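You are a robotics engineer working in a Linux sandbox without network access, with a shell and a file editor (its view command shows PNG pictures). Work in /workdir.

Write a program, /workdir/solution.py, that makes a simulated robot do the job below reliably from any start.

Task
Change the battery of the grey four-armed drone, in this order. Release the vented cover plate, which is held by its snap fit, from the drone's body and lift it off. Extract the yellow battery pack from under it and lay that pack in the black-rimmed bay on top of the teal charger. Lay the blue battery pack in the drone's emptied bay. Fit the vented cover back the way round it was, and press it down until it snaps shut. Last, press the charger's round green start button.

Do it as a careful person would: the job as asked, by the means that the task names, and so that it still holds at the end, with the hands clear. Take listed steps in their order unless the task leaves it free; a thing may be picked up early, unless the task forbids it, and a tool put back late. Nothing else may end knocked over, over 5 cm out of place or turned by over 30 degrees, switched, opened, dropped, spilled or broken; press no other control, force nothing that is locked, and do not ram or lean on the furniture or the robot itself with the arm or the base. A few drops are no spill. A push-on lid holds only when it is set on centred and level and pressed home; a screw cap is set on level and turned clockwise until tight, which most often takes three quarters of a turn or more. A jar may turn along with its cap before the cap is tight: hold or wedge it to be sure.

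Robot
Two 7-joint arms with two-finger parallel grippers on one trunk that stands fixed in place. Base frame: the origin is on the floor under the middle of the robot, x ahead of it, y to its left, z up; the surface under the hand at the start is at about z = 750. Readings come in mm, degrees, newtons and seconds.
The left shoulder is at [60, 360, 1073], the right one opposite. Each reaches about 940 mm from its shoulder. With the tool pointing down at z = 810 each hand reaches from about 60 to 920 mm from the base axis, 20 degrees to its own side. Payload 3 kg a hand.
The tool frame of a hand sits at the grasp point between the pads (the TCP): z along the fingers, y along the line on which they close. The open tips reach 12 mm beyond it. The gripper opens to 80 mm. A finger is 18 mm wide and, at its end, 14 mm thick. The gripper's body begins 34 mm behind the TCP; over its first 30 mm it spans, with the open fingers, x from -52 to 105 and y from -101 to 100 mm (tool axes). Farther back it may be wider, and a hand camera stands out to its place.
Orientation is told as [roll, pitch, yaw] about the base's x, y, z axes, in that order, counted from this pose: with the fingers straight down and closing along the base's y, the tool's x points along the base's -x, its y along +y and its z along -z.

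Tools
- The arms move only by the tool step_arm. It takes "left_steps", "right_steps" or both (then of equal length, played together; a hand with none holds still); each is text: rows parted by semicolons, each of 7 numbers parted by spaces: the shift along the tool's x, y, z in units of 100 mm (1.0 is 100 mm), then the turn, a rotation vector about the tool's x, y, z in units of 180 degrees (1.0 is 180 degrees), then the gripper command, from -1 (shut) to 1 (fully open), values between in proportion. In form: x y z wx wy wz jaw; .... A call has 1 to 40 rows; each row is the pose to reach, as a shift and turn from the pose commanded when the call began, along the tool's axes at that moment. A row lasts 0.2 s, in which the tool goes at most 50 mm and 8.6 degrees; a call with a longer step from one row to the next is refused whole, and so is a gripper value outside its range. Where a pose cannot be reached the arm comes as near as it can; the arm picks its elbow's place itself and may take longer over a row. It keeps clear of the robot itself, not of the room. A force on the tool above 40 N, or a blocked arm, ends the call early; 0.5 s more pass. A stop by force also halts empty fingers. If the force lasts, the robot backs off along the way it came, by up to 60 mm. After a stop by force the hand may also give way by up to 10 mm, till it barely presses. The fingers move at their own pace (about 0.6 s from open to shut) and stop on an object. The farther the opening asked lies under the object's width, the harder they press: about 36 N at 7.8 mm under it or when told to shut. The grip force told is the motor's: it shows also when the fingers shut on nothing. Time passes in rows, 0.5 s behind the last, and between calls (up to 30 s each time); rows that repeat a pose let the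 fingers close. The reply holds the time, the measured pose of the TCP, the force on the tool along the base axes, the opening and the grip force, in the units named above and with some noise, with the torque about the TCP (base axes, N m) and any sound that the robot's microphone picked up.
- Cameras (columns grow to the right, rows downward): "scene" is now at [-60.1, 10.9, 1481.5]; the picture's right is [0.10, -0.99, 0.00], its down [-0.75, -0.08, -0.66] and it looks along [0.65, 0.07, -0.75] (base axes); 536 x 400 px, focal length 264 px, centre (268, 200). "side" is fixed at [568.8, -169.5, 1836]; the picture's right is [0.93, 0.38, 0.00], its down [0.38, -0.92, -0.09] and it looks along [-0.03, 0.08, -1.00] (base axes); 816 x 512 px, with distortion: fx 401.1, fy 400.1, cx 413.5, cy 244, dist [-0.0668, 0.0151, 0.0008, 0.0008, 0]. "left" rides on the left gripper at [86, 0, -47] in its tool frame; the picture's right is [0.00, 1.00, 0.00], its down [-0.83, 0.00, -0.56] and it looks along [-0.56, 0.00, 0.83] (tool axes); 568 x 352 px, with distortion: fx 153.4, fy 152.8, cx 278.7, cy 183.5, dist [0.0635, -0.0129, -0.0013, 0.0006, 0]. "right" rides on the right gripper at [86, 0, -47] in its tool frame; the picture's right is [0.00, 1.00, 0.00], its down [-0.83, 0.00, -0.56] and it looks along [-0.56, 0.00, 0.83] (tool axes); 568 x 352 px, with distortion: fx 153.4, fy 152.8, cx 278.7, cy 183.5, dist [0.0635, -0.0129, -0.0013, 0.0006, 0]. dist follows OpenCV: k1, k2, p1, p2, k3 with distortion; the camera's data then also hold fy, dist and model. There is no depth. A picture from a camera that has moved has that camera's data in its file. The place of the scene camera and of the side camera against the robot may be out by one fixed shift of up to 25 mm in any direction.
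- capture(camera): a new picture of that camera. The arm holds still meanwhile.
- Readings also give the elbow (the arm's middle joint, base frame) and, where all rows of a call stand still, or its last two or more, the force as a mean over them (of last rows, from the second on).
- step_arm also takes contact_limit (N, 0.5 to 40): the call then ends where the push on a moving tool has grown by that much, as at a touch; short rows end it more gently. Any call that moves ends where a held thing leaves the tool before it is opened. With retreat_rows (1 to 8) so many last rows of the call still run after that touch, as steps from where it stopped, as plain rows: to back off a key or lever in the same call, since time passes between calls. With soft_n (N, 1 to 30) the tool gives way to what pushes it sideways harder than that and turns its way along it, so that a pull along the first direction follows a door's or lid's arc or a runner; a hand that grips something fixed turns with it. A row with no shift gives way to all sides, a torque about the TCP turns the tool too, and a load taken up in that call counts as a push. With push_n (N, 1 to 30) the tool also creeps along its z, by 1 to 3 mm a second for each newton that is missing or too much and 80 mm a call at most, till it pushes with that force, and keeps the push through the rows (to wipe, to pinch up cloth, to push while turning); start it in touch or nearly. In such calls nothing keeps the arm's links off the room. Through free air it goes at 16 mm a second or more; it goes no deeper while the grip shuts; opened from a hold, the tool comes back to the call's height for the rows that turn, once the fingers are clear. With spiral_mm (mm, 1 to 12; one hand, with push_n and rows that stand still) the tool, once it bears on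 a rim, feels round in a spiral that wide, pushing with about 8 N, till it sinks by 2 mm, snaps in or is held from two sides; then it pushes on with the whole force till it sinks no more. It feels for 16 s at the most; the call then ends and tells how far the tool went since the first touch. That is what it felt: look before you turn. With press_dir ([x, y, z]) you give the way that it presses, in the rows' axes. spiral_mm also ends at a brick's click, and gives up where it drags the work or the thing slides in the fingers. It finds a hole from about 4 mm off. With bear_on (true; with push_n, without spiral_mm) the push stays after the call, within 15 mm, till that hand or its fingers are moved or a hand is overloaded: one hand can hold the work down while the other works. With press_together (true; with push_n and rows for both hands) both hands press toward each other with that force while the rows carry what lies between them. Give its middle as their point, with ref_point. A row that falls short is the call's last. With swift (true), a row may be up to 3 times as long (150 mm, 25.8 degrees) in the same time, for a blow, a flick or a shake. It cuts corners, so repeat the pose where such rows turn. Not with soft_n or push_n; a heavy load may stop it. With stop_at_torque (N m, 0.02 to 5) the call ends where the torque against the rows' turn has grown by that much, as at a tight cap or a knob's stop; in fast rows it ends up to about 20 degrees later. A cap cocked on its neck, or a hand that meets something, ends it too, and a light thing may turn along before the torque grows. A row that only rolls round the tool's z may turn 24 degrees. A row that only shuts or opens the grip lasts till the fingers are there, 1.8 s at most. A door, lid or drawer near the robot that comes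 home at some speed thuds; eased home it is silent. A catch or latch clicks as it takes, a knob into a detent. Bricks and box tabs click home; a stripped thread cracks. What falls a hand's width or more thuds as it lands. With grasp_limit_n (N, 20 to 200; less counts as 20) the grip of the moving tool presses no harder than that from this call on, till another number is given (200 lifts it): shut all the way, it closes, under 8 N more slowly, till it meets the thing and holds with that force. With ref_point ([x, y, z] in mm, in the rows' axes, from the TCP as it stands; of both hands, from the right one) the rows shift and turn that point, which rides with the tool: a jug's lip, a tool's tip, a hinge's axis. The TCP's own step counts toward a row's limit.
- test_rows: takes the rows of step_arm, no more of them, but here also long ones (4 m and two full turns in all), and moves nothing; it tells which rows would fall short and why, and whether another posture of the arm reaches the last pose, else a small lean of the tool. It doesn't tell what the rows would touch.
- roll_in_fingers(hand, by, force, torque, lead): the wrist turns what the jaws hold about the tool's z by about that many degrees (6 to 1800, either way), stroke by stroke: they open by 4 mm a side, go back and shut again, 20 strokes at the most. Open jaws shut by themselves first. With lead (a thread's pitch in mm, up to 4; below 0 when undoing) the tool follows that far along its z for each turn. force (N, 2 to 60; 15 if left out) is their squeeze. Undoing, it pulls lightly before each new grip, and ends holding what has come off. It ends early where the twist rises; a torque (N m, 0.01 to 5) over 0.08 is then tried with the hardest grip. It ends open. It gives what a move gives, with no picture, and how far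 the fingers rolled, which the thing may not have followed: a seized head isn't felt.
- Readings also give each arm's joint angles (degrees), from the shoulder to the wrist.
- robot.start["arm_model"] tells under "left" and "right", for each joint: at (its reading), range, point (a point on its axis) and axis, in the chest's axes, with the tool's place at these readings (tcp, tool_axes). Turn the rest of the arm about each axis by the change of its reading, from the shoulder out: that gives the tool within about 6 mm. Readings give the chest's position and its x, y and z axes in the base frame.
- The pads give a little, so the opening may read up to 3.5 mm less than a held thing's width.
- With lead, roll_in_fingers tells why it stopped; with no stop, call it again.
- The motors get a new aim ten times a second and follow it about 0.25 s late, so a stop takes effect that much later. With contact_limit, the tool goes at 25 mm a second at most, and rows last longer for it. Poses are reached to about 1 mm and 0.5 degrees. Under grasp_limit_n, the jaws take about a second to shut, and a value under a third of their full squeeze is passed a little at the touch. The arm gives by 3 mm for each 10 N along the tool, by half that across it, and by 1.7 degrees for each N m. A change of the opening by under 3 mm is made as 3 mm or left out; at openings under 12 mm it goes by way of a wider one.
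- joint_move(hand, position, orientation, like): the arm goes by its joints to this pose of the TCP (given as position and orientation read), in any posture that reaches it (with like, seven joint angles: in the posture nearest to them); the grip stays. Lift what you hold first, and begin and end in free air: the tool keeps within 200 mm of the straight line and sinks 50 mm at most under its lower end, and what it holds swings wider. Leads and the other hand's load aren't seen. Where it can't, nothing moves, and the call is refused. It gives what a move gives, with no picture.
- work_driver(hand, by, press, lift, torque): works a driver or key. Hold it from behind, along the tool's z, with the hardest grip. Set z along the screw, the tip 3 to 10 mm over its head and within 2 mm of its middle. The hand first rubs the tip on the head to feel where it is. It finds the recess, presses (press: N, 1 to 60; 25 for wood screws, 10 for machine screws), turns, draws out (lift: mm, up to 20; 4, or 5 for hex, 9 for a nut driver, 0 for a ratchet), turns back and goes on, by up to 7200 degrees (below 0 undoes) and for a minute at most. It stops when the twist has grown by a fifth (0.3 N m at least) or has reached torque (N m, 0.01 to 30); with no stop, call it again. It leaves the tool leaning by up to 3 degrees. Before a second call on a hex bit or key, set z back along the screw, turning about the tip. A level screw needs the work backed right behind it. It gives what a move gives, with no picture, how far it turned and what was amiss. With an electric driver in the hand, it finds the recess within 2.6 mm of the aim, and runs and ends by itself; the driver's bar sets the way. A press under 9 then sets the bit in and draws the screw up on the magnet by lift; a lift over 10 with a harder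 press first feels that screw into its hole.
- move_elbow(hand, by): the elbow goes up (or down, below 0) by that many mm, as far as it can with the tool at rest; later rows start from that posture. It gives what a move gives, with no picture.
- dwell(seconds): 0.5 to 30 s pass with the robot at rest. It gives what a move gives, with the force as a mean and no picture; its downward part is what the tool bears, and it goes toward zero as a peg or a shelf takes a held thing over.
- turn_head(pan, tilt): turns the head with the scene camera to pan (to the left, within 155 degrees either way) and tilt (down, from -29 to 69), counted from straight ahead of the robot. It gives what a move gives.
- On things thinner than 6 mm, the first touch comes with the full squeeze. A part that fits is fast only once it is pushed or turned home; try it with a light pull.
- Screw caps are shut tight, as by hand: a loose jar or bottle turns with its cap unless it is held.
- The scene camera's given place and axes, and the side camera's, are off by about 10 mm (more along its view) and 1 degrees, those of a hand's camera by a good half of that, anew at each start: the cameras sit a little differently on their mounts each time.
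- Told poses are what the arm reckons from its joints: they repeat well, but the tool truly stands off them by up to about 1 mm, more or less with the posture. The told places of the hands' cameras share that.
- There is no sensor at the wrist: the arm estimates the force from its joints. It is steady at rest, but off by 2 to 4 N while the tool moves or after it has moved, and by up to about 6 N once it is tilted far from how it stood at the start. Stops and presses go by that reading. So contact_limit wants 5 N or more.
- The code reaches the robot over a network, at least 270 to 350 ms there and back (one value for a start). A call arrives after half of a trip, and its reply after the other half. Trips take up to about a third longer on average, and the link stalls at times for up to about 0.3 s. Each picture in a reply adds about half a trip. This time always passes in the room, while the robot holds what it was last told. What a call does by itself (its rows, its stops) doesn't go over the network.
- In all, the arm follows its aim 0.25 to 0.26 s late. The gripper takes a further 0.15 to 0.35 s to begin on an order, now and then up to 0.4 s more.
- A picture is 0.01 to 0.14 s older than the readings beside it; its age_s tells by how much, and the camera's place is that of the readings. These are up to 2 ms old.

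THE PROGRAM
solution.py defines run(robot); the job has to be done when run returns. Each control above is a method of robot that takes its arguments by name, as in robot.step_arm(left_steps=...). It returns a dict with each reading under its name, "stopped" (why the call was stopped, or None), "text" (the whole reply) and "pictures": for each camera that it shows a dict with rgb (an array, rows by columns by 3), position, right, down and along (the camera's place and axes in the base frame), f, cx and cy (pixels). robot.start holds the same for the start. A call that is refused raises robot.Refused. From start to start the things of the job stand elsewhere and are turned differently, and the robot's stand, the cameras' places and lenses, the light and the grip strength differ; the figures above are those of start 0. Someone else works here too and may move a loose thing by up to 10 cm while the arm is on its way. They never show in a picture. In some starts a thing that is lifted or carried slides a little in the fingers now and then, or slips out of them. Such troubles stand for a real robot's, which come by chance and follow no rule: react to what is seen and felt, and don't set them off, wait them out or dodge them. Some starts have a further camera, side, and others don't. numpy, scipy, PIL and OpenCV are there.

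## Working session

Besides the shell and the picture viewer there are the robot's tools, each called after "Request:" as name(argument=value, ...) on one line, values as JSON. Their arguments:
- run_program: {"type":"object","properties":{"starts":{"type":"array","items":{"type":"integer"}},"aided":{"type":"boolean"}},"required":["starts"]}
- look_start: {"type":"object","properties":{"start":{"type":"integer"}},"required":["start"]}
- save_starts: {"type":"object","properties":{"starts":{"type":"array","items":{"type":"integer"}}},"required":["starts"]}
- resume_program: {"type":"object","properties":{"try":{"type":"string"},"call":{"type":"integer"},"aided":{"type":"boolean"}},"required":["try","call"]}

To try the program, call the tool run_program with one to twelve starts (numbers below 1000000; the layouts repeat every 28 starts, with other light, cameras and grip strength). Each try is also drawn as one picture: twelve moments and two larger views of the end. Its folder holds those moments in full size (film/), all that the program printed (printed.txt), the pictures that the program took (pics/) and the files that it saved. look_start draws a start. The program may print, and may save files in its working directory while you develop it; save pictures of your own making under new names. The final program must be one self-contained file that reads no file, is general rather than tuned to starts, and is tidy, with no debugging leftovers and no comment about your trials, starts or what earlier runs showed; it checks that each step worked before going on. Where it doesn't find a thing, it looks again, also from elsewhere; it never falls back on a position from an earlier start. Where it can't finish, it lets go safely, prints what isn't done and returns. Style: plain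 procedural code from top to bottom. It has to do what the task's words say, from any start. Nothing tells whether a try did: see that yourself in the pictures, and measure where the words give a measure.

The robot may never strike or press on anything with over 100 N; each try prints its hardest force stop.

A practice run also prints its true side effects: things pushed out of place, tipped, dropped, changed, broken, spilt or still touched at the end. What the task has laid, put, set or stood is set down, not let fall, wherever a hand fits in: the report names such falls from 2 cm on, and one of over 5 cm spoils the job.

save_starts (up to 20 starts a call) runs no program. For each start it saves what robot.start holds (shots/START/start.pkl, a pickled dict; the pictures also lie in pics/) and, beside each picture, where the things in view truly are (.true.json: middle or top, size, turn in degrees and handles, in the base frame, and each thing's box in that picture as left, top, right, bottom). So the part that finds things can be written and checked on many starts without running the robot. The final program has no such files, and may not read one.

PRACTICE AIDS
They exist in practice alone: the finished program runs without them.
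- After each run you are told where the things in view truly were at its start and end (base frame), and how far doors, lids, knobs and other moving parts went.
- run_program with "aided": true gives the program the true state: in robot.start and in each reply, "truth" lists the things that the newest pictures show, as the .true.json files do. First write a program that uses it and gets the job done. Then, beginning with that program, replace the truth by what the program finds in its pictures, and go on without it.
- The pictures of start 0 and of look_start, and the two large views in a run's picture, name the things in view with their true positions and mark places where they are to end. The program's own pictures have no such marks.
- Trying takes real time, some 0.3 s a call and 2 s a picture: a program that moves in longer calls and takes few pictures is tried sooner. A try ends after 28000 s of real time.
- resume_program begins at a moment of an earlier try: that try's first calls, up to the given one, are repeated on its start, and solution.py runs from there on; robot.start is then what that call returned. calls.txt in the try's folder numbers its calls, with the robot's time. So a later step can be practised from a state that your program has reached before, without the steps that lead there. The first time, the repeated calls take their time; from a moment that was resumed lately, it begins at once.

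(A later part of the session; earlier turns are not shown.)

View /workdir/v/a.png

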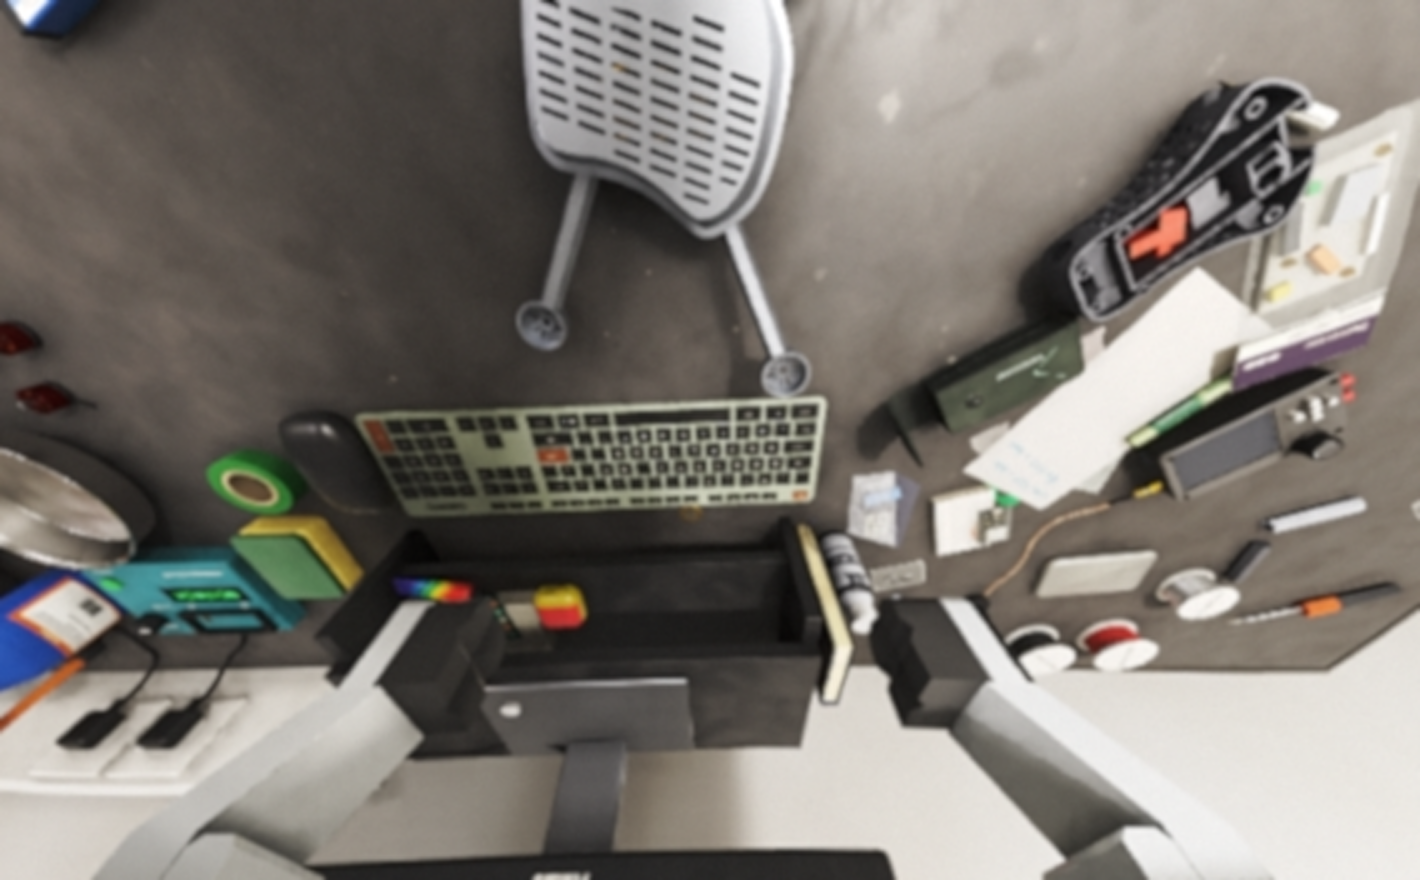

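View /workdir/v/b.png

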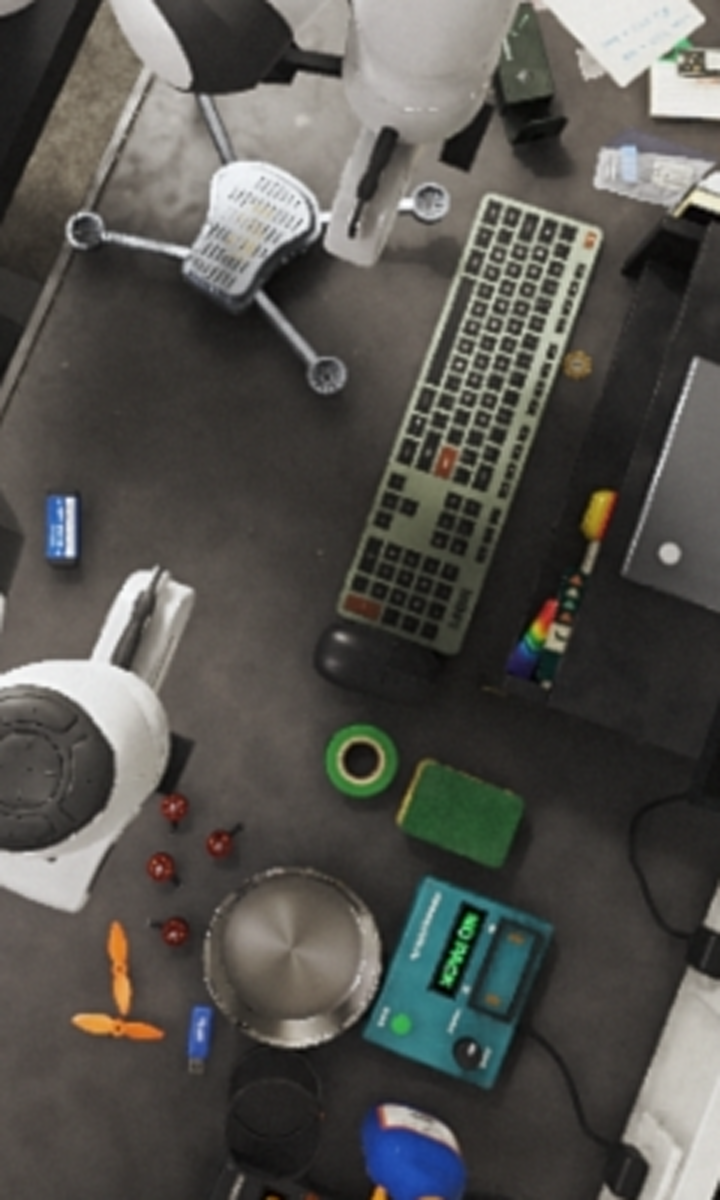

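View /workdir/v/c.png

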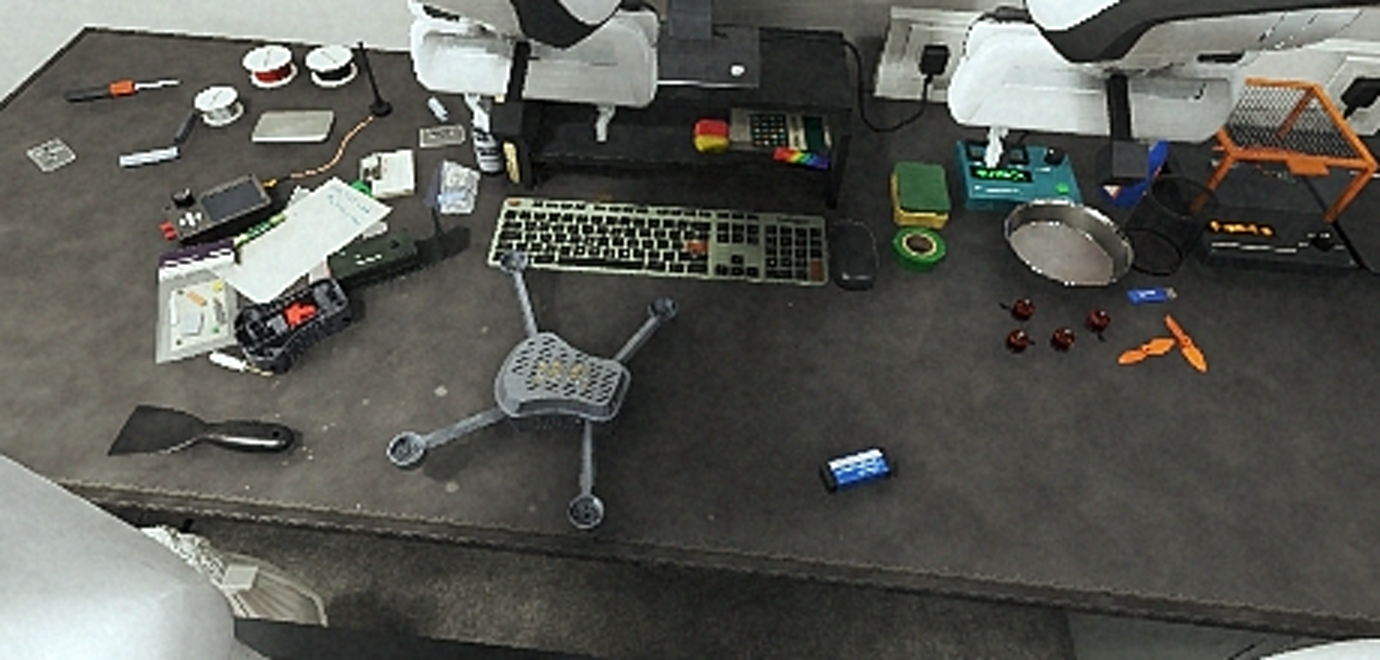

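View /workdir/v/d.png

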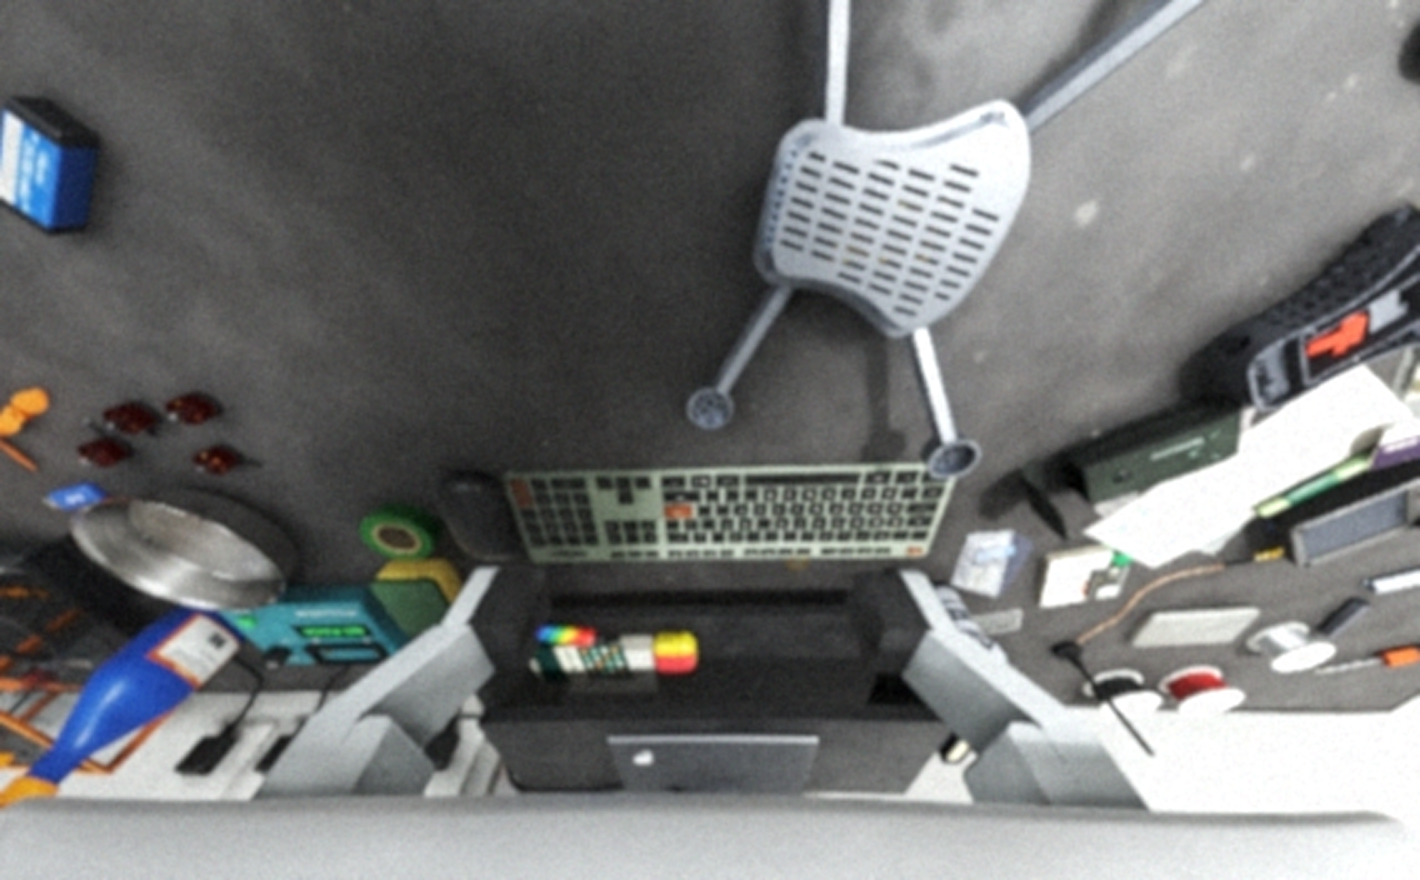

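```bash
cd /workdir; cat > dev/cams.py <<'E'
import json,glob,pickle,numpy as np
from scipy.spatial.transform import Rotation as Rot
np.set_printoptions(precision=2,suppress=True,linewidth=200)
R0=np.diag([-1.,1,-1])
for s in range(28):
    d=pickle.load(open(f'shots/{s}/start.pkl','rb'))
    for h in ['left','right']:
        p=d['pictures'][h]
        R=Rot.from_euler('xyz',d[h+'_orientation'],degrees=True).as_matrix()@R0
        print(s,h,R.T@(p['position']-d[h+'_position']),R.T@p['along'],R.T@p['right'],p['rgb'].shape,p['f'],p['cx'],p['cy'],p.get('dist'),p.get('model'))
    for c in ['scene','side']:
        p=d['pictures'][c]
        print('     ',c,p['position'],p['along'],p['rgb'].shape,p['f'],p.get('dist'),p.get('model'))
E
python3 dev/cams.py
```

```text
0 left [ 86.1    0.25 -47.9 ] [-0.56  0.    0.83] [ 0.  1. -0.] (352, 568, 3) 153.4 278.7 183.5 [ 0.06 -0.01 -0.    0.    0.  ] radial
0 right [ 85.52  -0.7  -47.65] [-0.56  0.    0.83] [-0.  1. -0.] (352, 568, 3) 153.4 278.7 183.5 [ 0.06 -0.01 -0.    0.    0.  ] radial
      scene [ -60.1   10.9 1481.5] [ 0.65  0.07 -0.75] (400, 536, 3) 264.1 None None
      side [ 568.8 -169.5 1836. ] [-0.03  0.08 -1.  ] (512, 816, 3) 401.1 [-0.07  0.02  0.    0.    0.  ] radial
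1 left [ 85.6   -0.45 -47.7 ] [-0.56 -0.    0.83] [-0.  1.  0.] (352, 568, 3) 153.4 278.7 183.5 [ 0.06 -0.01 -0.    0.    0.  ] radial
1 right [ 85.92   0.9  -47.65] [-0.56 -0.    0.83] [-0.  1.  0.] (352, 568, 3) 153.4 278.7 183.5 [ 0.06 -0.01 -0.    0.    0.  ] radial
      scene [ -76.5   -3.6 1463.7] [ 0.51 -0.02 -0.86] (400, 536, 3) 212.8 None None
      side [ 603.1   99.1 1827.5] [-0.03 -0.21 -0.98] (512, 816, 3) 528.4 [-0.07  0.02  0.    0.    0.  ] radial
2 left [ 85.1  -0.2 -47.8] [-0.56 -0.    0.83] [-0.  1.  0.] (352, 568, 3) 153.4 278.7 183.5 [ 0.06 -0.01 -0.    0.    0.  ] radial
2 right [ 86.6   0.5 -47.6] [-0.56 -0.    0.83] [-0.  1.  0.] (352, 568, 3) 153.4 278.7 183.5 [ 0.06 -0.01 -0.    0.    0.  ] radial
      scene [ -58.9   13.4 1483.6] [ 0.67  0.08 -0.74] (400, 536, 3) 234.6 None None
      side [ 449.9 -463.8 2141.5] [ 0.03  0.25 -0.97] (512, 816, 3) 667.3 [-0.07  0.02  0.    0.    0.  ] radial
3 left [ 86.1  -0.6 -47.8] [-0.56 -0.    0.83] [0. 1. 0.] (352, 568, 3) 153.4 278.7 183.5 [ 0.06 -0.01 -0.    0.    0.  ] radial
3 right [ 84.8    0.35 -47.8 ] [-0.56 -0.    0.83] [0. 1. 0.] (352, 568, 3) 153.4 278.7 183.5 [ 0.06 -0.01 -0.    0.    0.  ] radial
      scene [ -65.1   19.1 1476.9] [ 0.61  0.12 -0.78] (400, 536, 3) 212.7 None None
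      side [ 430.5 -277.3 1815. ] [ 0.06  0.2  -0.98] (512, 816, 3) 613.6 [-0.07  0.02  0.    0.    0.  ] radial
4 left [ 86.1   0.2 -47.5] [-0.56  0.    0.83] [0. 1. 0.] (352, 568, 3) 153.4 278.7 183.5 [ 0.06 -0.01 -0.    0.    0.  ] radial
4 right [ 85.3  -0.5 -47.3] [-0.56  0.    0.83] [ 0.  1. -0.] (352, 568, 3) 153.4 278.7 183.5 [ 0.06 -0.01 -0.    0.    0.  ] radial
      scene [ -61.8   -4.1 1478.7] [ 0.64 -0.03 -0.77] (400, 536, 3) 238.5 None None
      side [  99.4  107.1 2101.1] [ 0.33 -0.16 -0.93] (512, 816, 3) 559.6 [-0.07  0.02  0.    0.    0.  ] radial
5 left [ 85.5  -0.7 -48. ] [-0.56 -0.    0.83] [0. 1. 0.] (352, 568, 3) 153.4 278.7 183.5 [ 0.06 -0.01 -0.    0.    0.  ] radial
5 right [ 85.5   1.2 -47.8] [-0.56 -0.    0.83] [0. 1. 0.] (352, 568, 3) 153.4 278.7 183.5 [ 0.06 -0.01 -0.    0.    0.  ] radial
      scene [ -68.9    6.2 1470.9] [ 0.57  0.04 -0.82] (400, 536, 3) 216.9 None None
      side [ 350.3   40.1 2184.6] [ 0.09 -0.08 -0.99] (512, 816, 3) 520.4 [-0.07  0.02  0.    0.    0.  ] radial
6 left [ 86.2  -0.2 -47.6] [-0.56 -0.    0.83] [-0.  1. -0.] (352, 568, 3) 153.4 278.7 183.5 [ 0.06 -0.01 -0.    0.    0.  ] radial
6 right [ 84.8  -0.1 -47.9] [-0.56  0.    0.83] [ 0.  1. -0.] (352, 568, 3) 153.4 278.7 183.5 [ 0.06 -0.01 -0.    0.    0.  ] radial
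      scene [ -70.4   -3.7 1469.4] [ 0.56 -0.02 -0.83] (400, 536, 3) 236.1 None None
      side [ 446.1 -520.7 2105.1] [ 0.04  0.34 -0.94] (512, 816, 3) 667.3 [-0.07  0.02  0.    0.    0.  ] radial
7 left [ 86.22  -0.03 -47.65] [-0.56  0.    0.83] [-0.  1. -0.] (352, 568, 3) 153.4 278.7 183.5 [ 0.06 -0.01 -0.    0.    0.  ] radial
7 right [ 83.1  -0.1 -45. ] [-0.56  0.    0.83] [-0.  1. -0.] (352, 568, 3) 153.4 278.7 183.5 [ 0.06 -0.01 -0.    0.    0.  ] radial
      scene [ -60.8    3.  1479.9] [ 0.65  0.02 -0.76] (400, 536, 3) 253.3 None None
      side [ 428.7 -288.1 1813.2] [ 0.06  0.21 -0.98] (512, 816, 3) 612.7 [-0.07  0.02  0.    0.    0.  ] radial
8 left [ 86.2    0.55 -47.8 ] [-0.56 -0.    0.83] [0. 1. 0.] (352, 568, 3) 153.4 278.7 183.5 [ 0.06 -0.01 -0.    0.    0.  ] radial
8 right [ 85.28  -1.   -47.95] [-0.56 -0.    0.83] [-0.  1.  0.] (352, 568, 3) 153.4 278.7 183.5 [ 0.06 -0.01 -0.    0.    0.  ] radial
      scene [ -58.1   14.8 1485. ] [ 0.68  0.09 -0.73] (400, 536, 3) 201.7 None None
      side [ 519.4 -233.1 1816.1] [ 0.02  0.2  -0.98] (512, 816, 3) 545.4 [-0.07  0.02  0.    0.    0.  ] radial
9 left [ 85.3   0.5 -47.8] [-0.56  0.    0.83] [-0.  1. -0.] (352, 568, 3) 153.4 278.7 183.5 [ 0.06 -0.01 -0.    0.    0.  ] radial
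9 right [ 86.4  -0.6 -47.4] [-0.56  0.    0.83] [-0.  1. -0.] (352, 568, 3) 153.4 278.7 183.5 [ 0.06 -0.01 -0.    0.    0.  ] radial
      scene [ -61.     2.2 1479.7] [ 0.64  0.01 -0.76] (400, 536, 3) 223.4 None None
      side [ 471.9 -361.  1791.9] [ 0.03  0.29 -0.95] (512, 816, 3) 569.1 [-0.07  0.02  0.    0.    0.  ] radial
10 left [ 85.78  -0.5  -47.85] [-0.56 -0.    0.83] [-0.  1. -0.] (352, 568, 3) 153.4 278.7 183.5 [ 0.06 -0.01 -0.    0.    0.  ] radial
10 right [ 85.8   0.5 -47.9] [-0.56 -0.    0.83] [-0.  1.  0.] (352, 568, 3) 153.4 278.7 183.5 [ 0.06 -0.01 -0.    0.    0.  ] radial
      scene [ -62.9  -23.3 1480.7] [ 0.64 -0.15 -0.76] (400, 536, 3) 200.8 None None
      side [   3.9   36.7 2100.4] [ 0.37 -0.07 -0.93] (512, 816, 3) 619.1 [-0.07  0.02  0.    0.    0.  ] radial
11 left [ 85.6   0.5 -47.6] [-0.56 -0.    0.83] [-0.  1.  0.] (352, 568, 3) 153.4 278.7 183.5 [ 0.06 -0.01 -0.    0.    0.  ] radial
11 right [ 86.1  -0.8 -47.6] [-0.56 -0.    0.83] [-0.  1.  0.] (352, 568, 3) 153.4 278.7 183.5 [ 0.06 -0.01 -0.    0.    0.  ] radial
      scene [ -72.6    2.8 1467.1] [ 0.54  0.02 -0.84] (400, 536, 3) 237.4 None None
      side [ 478.6 -386.3 2149.6] [ 0.01  0.23 -0.97] (512, 816, 3) 667.3 [-0.07  0.02  0.    0.    0.  ] radial
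12 left [ 86.5  -0.3 -47.9] [-0.56 -0.    0.83] [0. 1. 0.] (352, 568, 3) 153.4 278.7 183.5 [ 0.06 -0.01 -0.    0.    0.  ] radial
12 right [ 84.6  -0.1 -47.4] [-0.56 -0.    0.83] [-0.  1.  0.] (352, 568, 3) 153.4 278.7 183.5 [ 0.06 -0.01 -0.    0.    0.  ] radial
      scene [ -65.4    1.6 1474.5] [ 0.6   0.01 -0.8 ] (400, 536, 3) 258.7 None None
      side [ 568.  -279.2 1815.3] [-0.02  0.19 -0.98] (512, 816, 3) 480.0 [-0.07  0.02  0.    0.    0.  ] radial
13 left [ 85.3  -0.4 -47.9] [-0.56  0.    0.83] [-0.  1. -0.] (352, 568, 3) 153.4 278.7 183.5 [ 0.06 -0.01 -0.    0.    0.  ] radial
13 right [ 86.7   1.  -47.6] [-0.56 -0.    0.83] [-0.  1. -0.] (352, 568, 3) 153.4 278.7 183.5 [ 0.06 -0.01 -0.    0.    0.  ] radial
      scene [ -62.9   -2.3 1477.5] [ 0.63 -0.01 -0.78] (400, 536, 3) 251.7 None None
      side [ 216.6 -313.4 1780.4] [ 0.26  0.21 -0.94] (512, 816, 3) 559.2 [-0.07  0.02  0.    0.    0.  ] radial
14 left [ 86.3   0.4 -47.7] [-0.56 -0.    0.83] [0. 1. 0.] (352, 568, 3) 153.4 278.7 183.5 [ 0.06 -0.01 -0.    0.    0.  ] radial
14 right [ 85.12  -0.7  -47.55] [-0.56  0.    0.83] [0. 1. 0.] (352, 568, 3) 153.4 278.7 183.5 [ 0.06 -0.01 -0.    0.    0.  ] radial
      scene [ -53.7  -17.1 1491.6] [ 0.72 -0.11 -0.69] (400, 536, 3) 202.1 None None
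      side [ 696.4 -233.9 1816.7] [-0.2   0.08 -0.98] (512, 816, 3) 393.2 [-0.07  0.02  0.    0.    0.  ] radial
15 left [ 86.1   0.  -47.5] [-0.56 -0.    0.83] [-0.  1.  0.] (352, 568, 3) 153.4 278.7 183.5 [ 0.06 -0.01 -0.    0.    0.  ] radial
15 right [ 85.1  -0.1 -47.5] [-0.56 -0.    0.83] [-0.  1.  0.] (352, 568, 3) 153.4 278.7 183.5 [ 0.06 -0.01 -0.    0.    0.  ] radial
      scene [ -79.5   -5.5 1461.1] [ 0.48 -0.03 -0.88] (400, 536, 3) 204.8 None None
      side [ 511.2 -478.2 2120.1] [-0.01  0.31 -0.95] (512, 816, 3) 667.3 [-0.07  0.02  0.    0.    0.  ] radial
16 left [ 85.8   0.5 -47.8] [-0.56 -0.    0.83] [0. 1. 0.] (352, 568, 3) 153.4 278.7 183.5 [ 0.06 -0.01 -0.    0.    0.  ] radial
16 right [ 86.3   -1.23 -47.5 ] [-0.56  0.    0.83] [ 0.  1. -0.] (352, 568, 3) 153.4 278.7 183.5 [ 0.06 -0.01 -0.    0.    0.  ] radial
      scene [ -65.1   -5.6 1475. ] [ 0.61 -0.03 -0.79] (400, 536, 3) 217.5 None None
      side [ 798.6   23.4 1798.2] [-0.3  -0.16 -0.94] (512, 816, 3) 617.5 [-0.07  0.02  0.    0.    0.  ] radial
17 left [ 85.6   0.6 -47.8] [-0.56 -0.    0.83] [0. 1. 0.] (352, 568, 3) 153.4 278.7 183.5 [ 0.06 -0.01 -0.    0.    0.  ] radial
17 right [ 86.08  -0.95 -47.65] [-0.56  0.    0.83] [0. 1. 0.] (352, 568, 3) 153.4 278.7 183.5 [ 0.06 -0.01 -0.    0.    0.  ] radial
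      scene [ -57.2   21.4 1487.6] [ 0.69  0.14 -0.71] (400, 536, 3) 215.4 None None
      side [ 420.7 -362.3 1789.3] [ 0.08  0.28 -0.96] (512, 816, 3) 621.4 [-0.07  0.02  0.    0.    0.  ] radial
18 left [ 86.12   0.3  -47.55] [-0.56  0.    0.83] [ 0.  1. -0.] (352, 568, 3) 153.4 278.7 183.5 [ 0.06 -0.01 -0.    0.    0.  ] radial
18 right [ 85.5  -0.6 -47.5] [-0.56  0.    0.83] [-0.  1. -0.] (352, 568, 3) 153.4 278.7 183.5 [ 0.06 -0.01 -0.    0.    0.  ] radial
      scene [ -68.    19.1 1473.7] [ 0.59  0.12 -0.8 ] (400, 536, 3) 213.4 None None
      side [ 588.8 -470.2 2118.1] [-0.07  0.31 -0.95] (512, 816, 3) 632.5 [-0.07  0.02  0.    0.    0.  ] radial
19 left [ 86.3   0.  -47.7] [-0.56 -0.    0.83] [0. 1. 0.] (352, 568, 3) 153.4 278.7 183.5 [ 0.06 -0.01 -0.    0.    0.  ] radial
19 right [ 85.1  -0.6 -47.4] [-0.56 -0.    0.83] [-0.  1.  0.] (352, 568, 3) 153.4 278.7 183.5 [ 0.06 -0.01 -0.    0.    0.  ] radial
      scene [ -57.3   -8.7 1485. ] [ 0.68 -0.06 -0.73] (400, 536, 3) 260.1 None None
      side [ 159.5  -18.7 1781.3] [ 0.32 -0.09 -0.94] (512, 816, 3) 422.4 [-0.07  0.02  0.    0.    0.  ] radial
20 left [ 85.67   0.08 -47.5 ] [-0.56 -0.    0.83] [0. 1. 0.] (352, 568, 3) 153.4 278.7 183.5 [ 0.06 -0.01 -0.    0.    0.  ] radial
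20 right [ 86.48   0.65 -47.55] [-0.56 -0.    0.83] [0. 1. 0.] (352, 568, 3) 153.4 278.7 183.5 [ 0.06 -0.01 -0.    0.    0.  ] radial
      scene [ -57.3   -0.7 1484.5] [ 0.68 -0.   -0.73] (400, 536, 3) 215.2 None None
      side [ 462.  -290.7 1824.2] [ 0.03  0.15 -0.99] (512, 816, 3) 622.0 [-0.07  0.02  0.    0.    0.  ] radial
21 left [ 85.2  -0.1 -47.7] [-0.56  0.    0.83] [ 0.  1. -0.] (352, 568, 3) 153.4 278.7 183.5 [ 0.06 -0.01 -0.    0.    0.  ] radial
21 right [ 86.9   0.2 -47.6] [-0.56  0.    0.83] [-0.  1. -0.] (352, 568, 3) 153.4 278.7 183.5 [ 0.06 -0.01 -0.    0.    0.  ] radial
      scene [ -59.9   10.7 1481.7] [ 0.66  0.07 -0.75] (400, 536, 3) 256.0 None None
      side [ 432.3 -267.3 1817.9] [ 0.06  0.18 -0.98] (512, 816, 3) 606.4 [-0.07  0.02  0.    0.    0.  ] radial
22 left [ 85.7  -0.2 -47.7] [-0.56  0.    0.83] [0. 1. 0.] (352, 568, 3) 153.4 278.7 183.5 [ 0.06 -0.01 -0.    0.    0.  ] radial
22 right [ 85.3   0.8 -47.7] [-0.56 -0.    0.83] [0. 1. 0.] (352, 568, 3) 153.4 278.7 183.5 [ 0.06 -0.01 -0.    0.    0.  ] radial
      scene [ -64.4   11.  1476.3] [ 0.62  0.07 -0.79] (400, 536, 3) 269.7 None None
      side [ 465.9  208.9 1803.2] [ 0.1  -0.29 -0.95] (512, 816, 3) 414.5 [-0.07  0.02  0.    0.    0.  ] radial
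23 left [ 85.2   0.1 -48. ] [-0.56 -0.    0.83] [-0.  1.  0.] (352, 568, 3) 153.4 278.7 183.5 [ 0.06 -0.01 -0.    0.    0.  ] radial
23 right [ 87.   -0.1 -47.6] [-0.56 -0.    0.83] [-0.  1.  0.] (352, 568, 3) 153.4 278.7 183.5 [ 0.06 -0.01 -0.    0.    0.  ] radial
      scene [ -53.5   -6.5 1490.2] [ 0.72 -0.04 -0.7 ] (400, 536, 3) 236.9 None None
      side [ 255.4   29.3 2155.7] [ 0.17 -0.15 -0.97] (512, 816, 3) 517.7 [-0.07  0.02  0.    0.    0.  ] radial
24 left [ 85.8   0.5 -47.7] [-0.56  0.    0.83] [-0.  1. -0.] (352, 568, 3) 153.4 278.7 183.5 [ 0.06 -0.01 -0.    0.    0.  ] radial
24 right [ 85.5  -0.6 -47.4] [-0.56  0.    0.83] [0. 1. 0.] (352, 568, 3) 153.4 278.7 183.5 [ 0.06 -0.01 -0.    0.    0.  ] radial
      scene [ -64.2    5.6 1476.1] [ 0.62  0.03 -0.79] (400, 536, 3) 225.0 None None
      side [ 463.2 -248.1 2179.5] [ 0.01  0.12 -0.99] (512, 816, 3) 667.3 [-0.07  0.02  0.    0.    0.  ] radial
25 left [ 86.4  -0.3 -47.7] [-0.56  0.    0.83] [0. 1. 0.] (352, 568, 3) 153.4 278.7 183.5 [ 0.06 -0.01 -0.    0.    0.  ] radial
25 right [ 83.1   0.4 -45.2] [-0.56  0.    0.83] [ 0.  1. -0.] (352, 568, 3) 153.4 278.7 183.5 [ 0.06 -0.01 -0.    0.    0.  ] radial
      scene [ -75.3    2.2 1464.6] [ 0.52  0.01 -0.86] (400, 536, 3) 252.8 None None
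      side [ 492.5   34.  2190.8] [-0.03 -0.11 -0.99] (512, 816, 3) 667.3 [-0.07  0.02  0.    0.    0.  ] radial
26 left [ 85.6  -0.1 -47.5] [-0.56  0.    0.83] [0. 1. 0.] (352, 568, 3) 153.4 278.7 183.5 [ 0.06 -0.01 -0.    0.    0.  ] radial
26 right [ 86.5   0.4 -47.6] [-0.56  0.    0.83] [ 0.  1. -0.] (352, 568, 3) 153.4 278.7 183.5 [ 0.06 -0.01 -0.    0.    0.  ] radial
      scene [ -62.8   -0.4 1477.6] [ 0.63 -0.   -0.78] (400, 536, 3) 268.3 None None
      side [ 829.7   17.3 1787.9] [-0.33 -0.16 -0.93] (512, 816, 3) 620.7 [-0.07  0.02  0.    0.    0.  ] radial
27 left [ 85.28   0.45 -46.85] [-0.56 -0.    0.83] [-0.  1. -0.] (352, 568, 3) 153.4 278.7 183.5 [ 0.06 -0.01 -0.    0.    0.  ] radial
27 right [ 86.08  -1.   -47.75] [-0.56  0.    0.83] [-0.  1. -0.] (352, 568, 3) 153.4 278.7 183.5 [ 0.06 -0.01 -0.    0.    0.  ] radial
      scene [ -57.3    3.9 1484.7] [ 0.68  0.02 -0.73] (400, 536, 3) 212.8 None None
      side [ 376.5 -128.9 1836.2] [ 0.12  0.06 -0.99] (512, 816, 3) 602.4 [-0.07  0.02  0.    0.    0.  ] radial
```

```bash
cd /workdir; cat > dev/mont.py <<'E'
import sys,cv2,numpy as np
# mont.py out cols scale files...
out,cols,s=sys.argv[1],int(sys.argv[2]),float(sys.argv[3])
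ims=[]
for f in sys.argv[4:]:
    im=cv2.imread(f); im=cv2.resize(im,None,fx=s,fy=s,interpolation=cv2.INTER_AREA if s<1 else cv2.INTER_CUBIC)
    cv2.putText(im,'/'.join(f.replace('pics/','').split('/')[-2:])[:-4],(3,14),0,0.5,(0,255,255),1)
    ims.append(im)
h=max(i.shape[0] for i in ims); w=max(i.shape[1] for i in ims)
rows=(len(ims)+cols-1)//cols
M=np.zeros((rows*h,cols*w,3),np.uint8)
for k,i in enumerate(ims): M[k//cols*h:k//cols*h+i.shape[0],k%cols*w:k%cols*w+i.shape[1]]=i
cv2.imwrite(out,M)
E
python3 dev/mont.py v/a.png 3 1 shots/{1,2,3,4,5,6,7,8,9,10,11,12}/pics/000_right.png
python3 dev/mont.py v/b.png 3 1 shots/{1,2,3,4,5,6,7,8,9}/pics/000_scene.png
```

```text
(no output)
```

View /workdir/v/a.png

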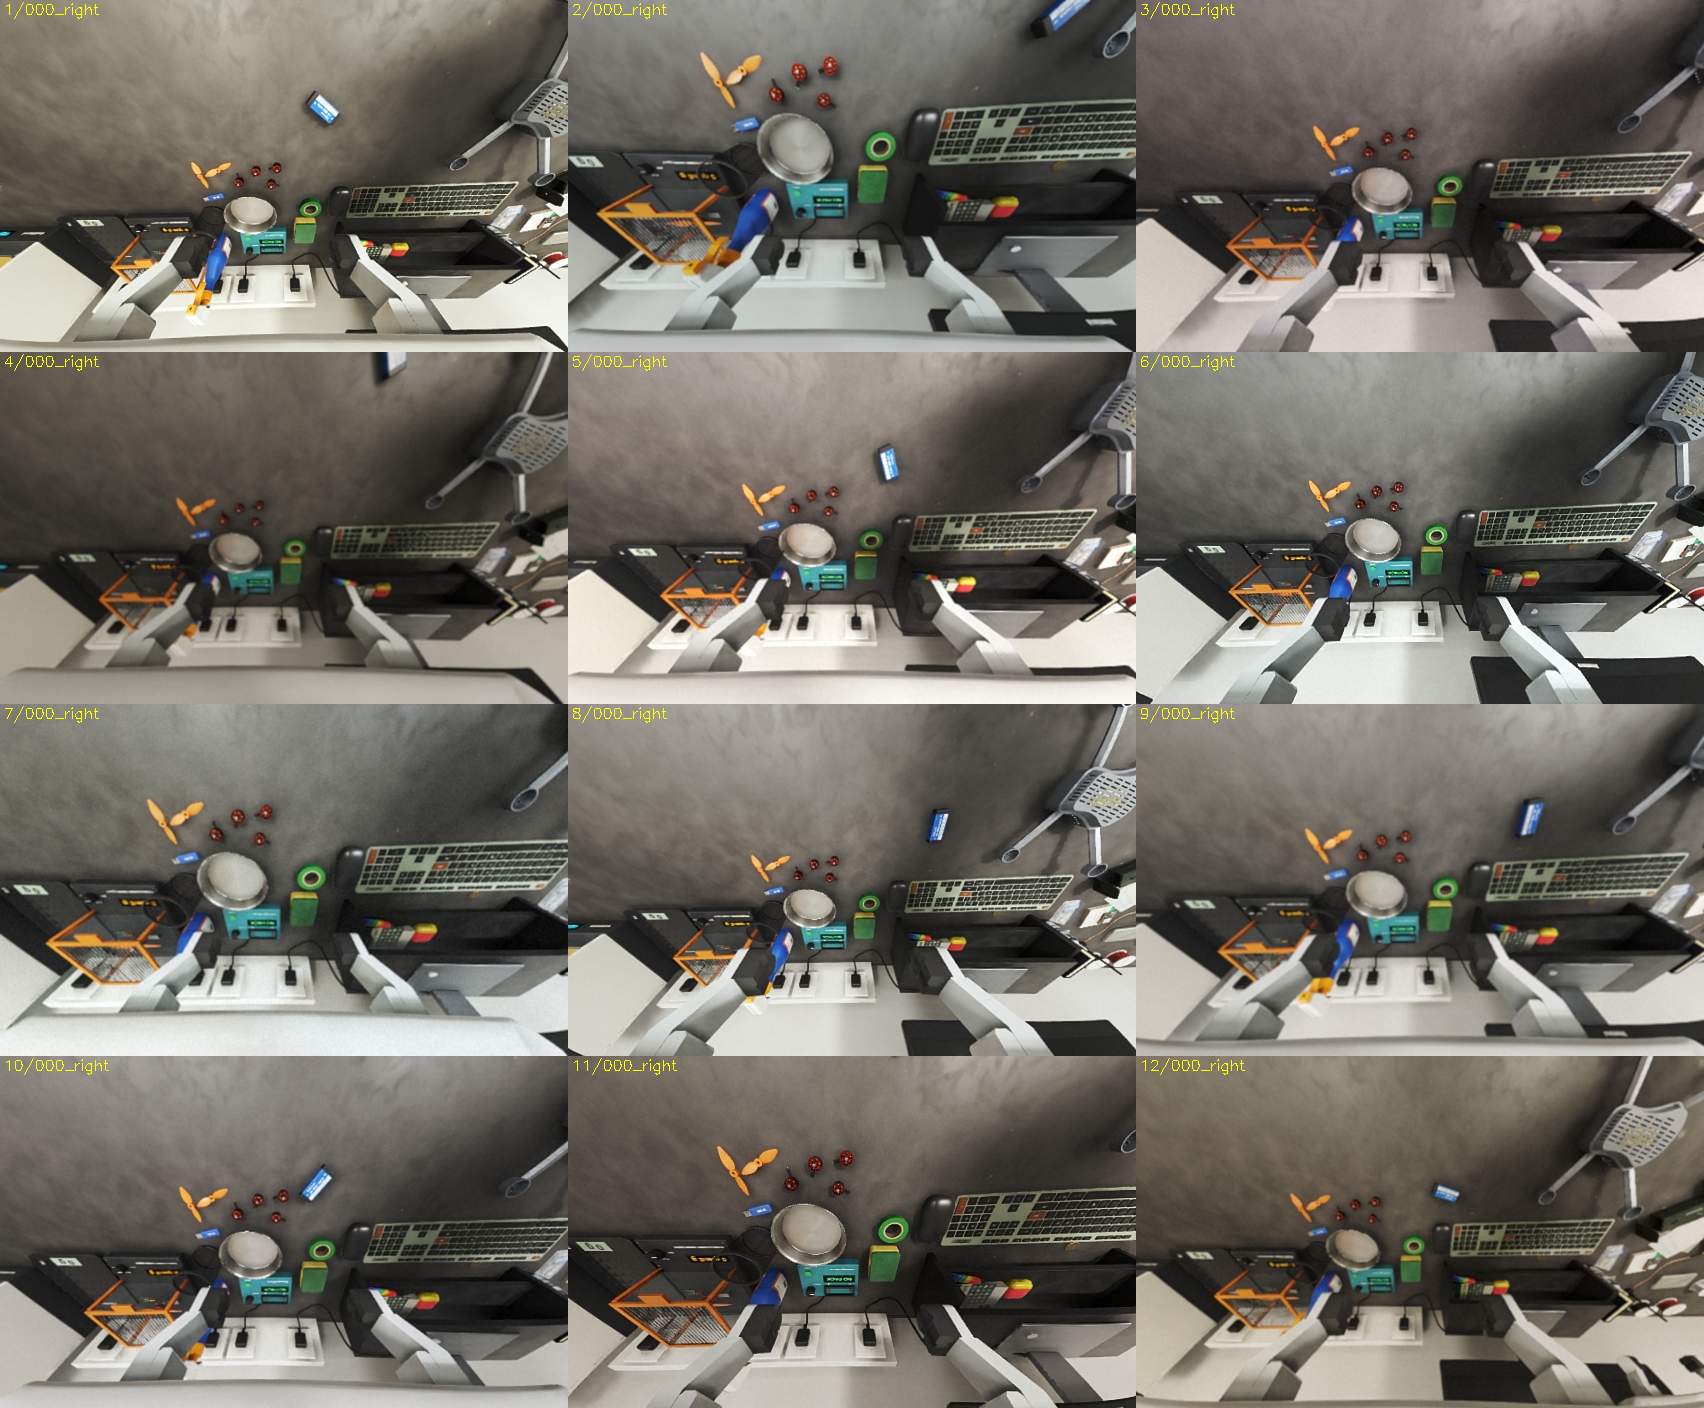

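View /workdir/v/b.png

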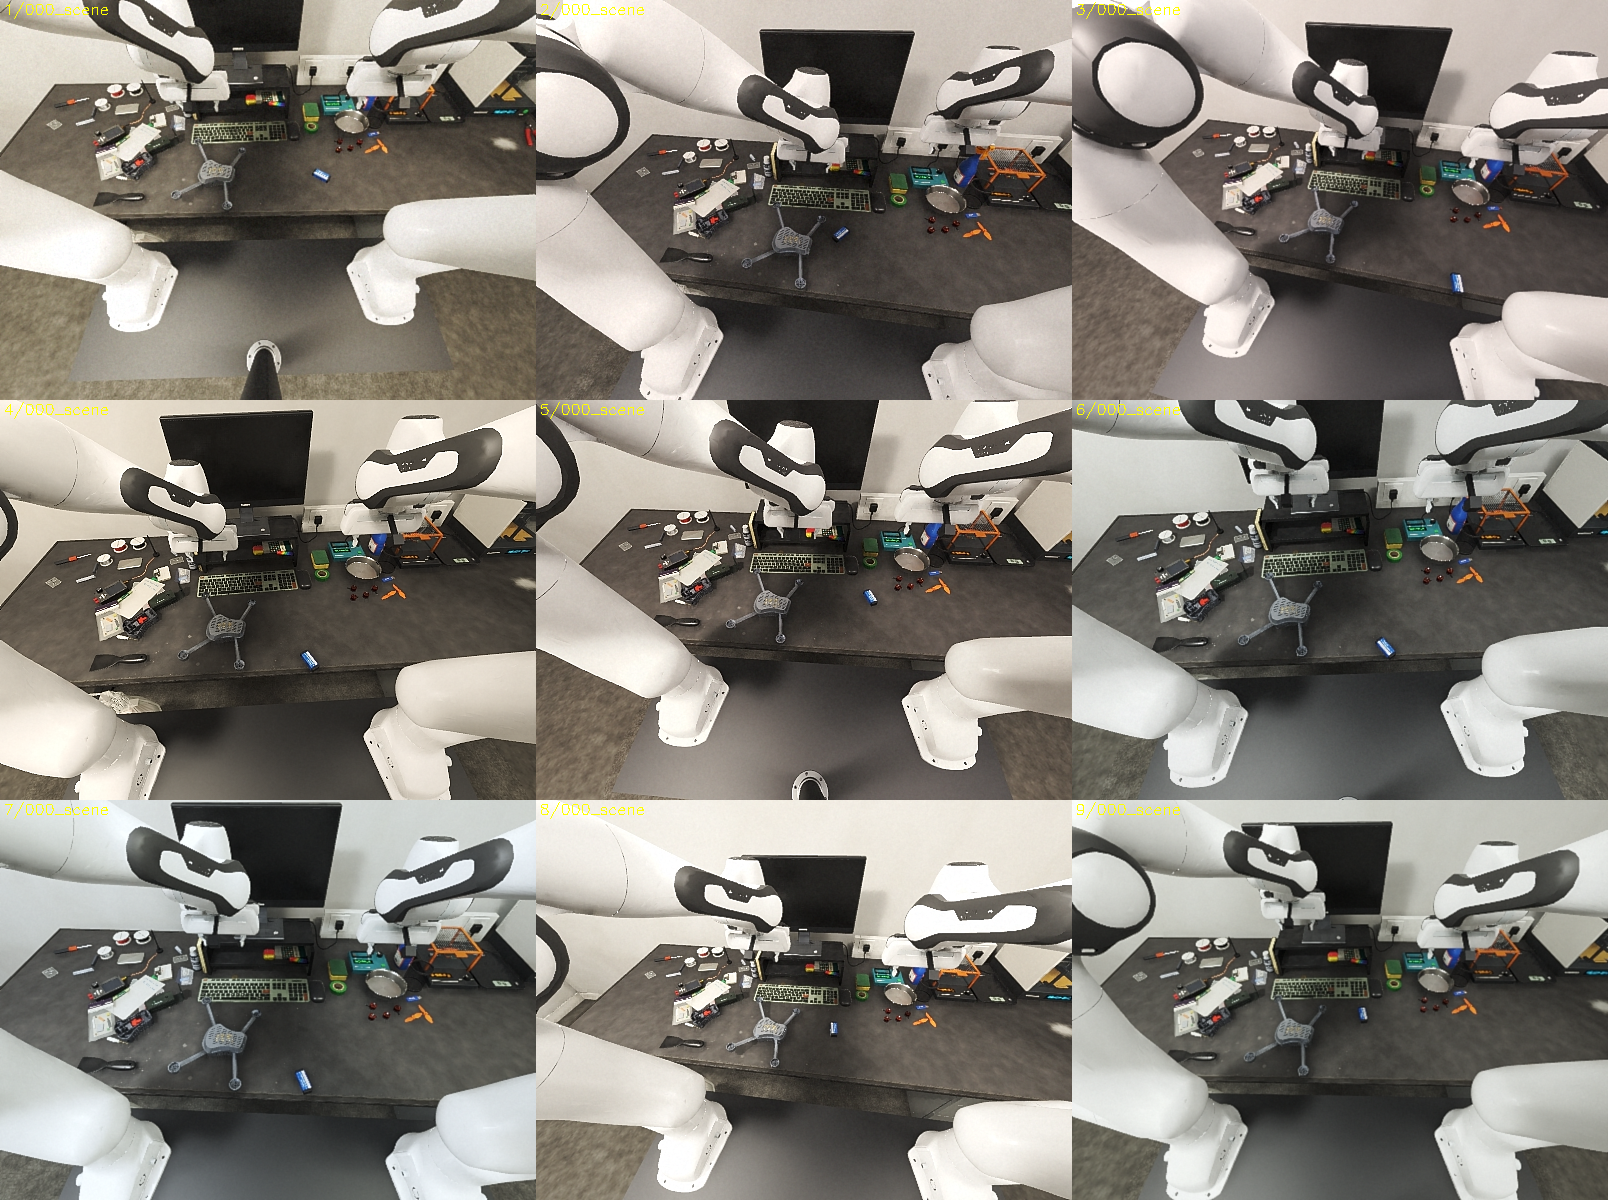

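```bash
cd /workdir; cat > dev/lib0.py <<'E'
import numpy as np, pickle, json
from scipy.spatial.transform import Rotation as Rot
np.set_printoptions(precision=2,suppress=True,linewidth=200)
DOWN=np.diag([-1.,1,-1])
S={}
def ori(roll=0,pitch=0,yaw=0):
    return Rot.from_euler('xyz',[roll,pitch,yaw],degrees=True).as_matrix()@DOWN
def pose(h,r=None):
    r=r or S['r']
    return np.array(r[h+'_position'],float),ori(*r[h+'_orientation'])
def init(robot):
    S['robot']=robot; S['r']=robot.start; S['log']=[]
    for h in ('left','right'):
        S[h]=pose(h); S[h+'_jaw']=min(1,robot.start[h+'_opening']/40-1)
def rows_to(h,pts,jaw,step=40,turn=7.5,hold=0):
    p0,R0=S[h]; rows=[]; p,R=p0,R0
    for q,Q in pts:
        rv=Rot.from_matrix(R.T@Q).as_rotvec()
        n=max(1,int(np.ceil(max(np.linalg.norm(q-p)/step,np.degrees(np.linalg.norm(rv))/turn))))
        for k in range(1,n+1):
            pk=p+(q-p)*k/n; Rk=R@Rot.from_rotvec(rv*k/n).as_matrix()
            rows.append(list(R0.T@(pk-p0)/100)+list(Rot.from_matrix(R0.T@Rk).as_rotvec()/np.pi)+[jaw])
        p,R=q,Q
    rows+=[rows[-1]]*hold
    return '; '.join(' '.join('%.5f'%v for v in r) for r in rows)
def show(tag,h):
    r=S['r']
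    print(tag,h,'t',r['t'],r[h+'_position'],r[h+'_orientation'],'F',r[h+'_force'],'T',r[h+'_wrist_torque'],'open',r[h+'_opening'],r[h+'_gripper_force'],'stop',r['stopped'],{k:v for k,v in r.items() if 'sound' in k or 'heard' in k},flush=True)
def move(h,p=None,R=None,jaw=None,step=40,hold=0,tag='',turn=7.5,**kw):
    p=S[h][0] if p is None else np.array(p,float); R=S[h][1] if R is None else R
    if jaw is not None: S[h+'_jaw']=jaw/40-1
    r=S['robot'].step_arm(**{h+'_steps':rows_to(h,[(p,R)],S[h+'_jaw'],step,turn,hold)},**kw)
    S['r']=r
    S[h]=pose(h) if r['stopped'] or 'push_n' in kw or 'soft_n' in kw else (p,R)
    show(tag,h)
    return r
def cap(c,tag=''):
    r=S['robot'].capture(camera=c)
    S['log'].append((tag,c,r,S['r'])); pickle.dump(S['log'],open('log.pkl','wb'))
    return r['pictures'][c]
def truth(n,r=None):
    r=r or S['robot'].start
    t=r['truth']
    if isinstance(t,dict): t=t.get('things',t)
    for x in t:
        if x['name']==n: return x
E
cat > dev/e1.py <<'E'
def run(robot):
    init(robot)
    print(robot.start.keys()); print(str(robot.start.get('truth'))[:1500])
    c=np.array([419,170,800.])
    r=move('left',c+[0,0,100],ori(0,0,0)); print(r.keys()); print(r['text']); print(r['pictures'].keys())
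    p=cap('left','a'); print(S['log'][-1][2].keys(), S['log'][-1][2]['text'])
    move('left',c+[45,0,45],ori(0,34,0)); cap('left','top')
    move('left',c+[30,0,40],ori(0,0,0)); cap('left')
    move('left',c+[-40,0,40],ori(0,0,0)); cap('left')
    move('left',c+[-80,0,40],ori(0,-20,0)); cap('left')
    move('left',c+[0,0,60],ori(0,0,0))
    move('left',c+[0,-50,40],ori(0,0,90)); cap('left')
    move('left',c+[0,-95,15],ori(0,-15,90)); cap('left')
    move('left',c+[0,-95,70],ori(0,0,90))
    move('left',c+[0,0,70],ori(0,0,0))
    move('left',c+[0,50,40],ori(0,0,-90)); cap('left')
    move('left',c+[0,110,30],ori(0,-15,-90)); cap('left')
    move('left',c+[0,110,150],ori(0,0,-90))
    move('left',c+[0,150,200],ori(0,0,0))
    move('right',[700,-330,960],ori(0,0,0)); cap('right'); cap('scene'); cap('side')
    move('right',[780,-330,900],ori(0,0,0)); cap('right'); cap('scene')
E
cat dev/lib0.py dev/e1.py > solution.py
```

```text
(no output)
```

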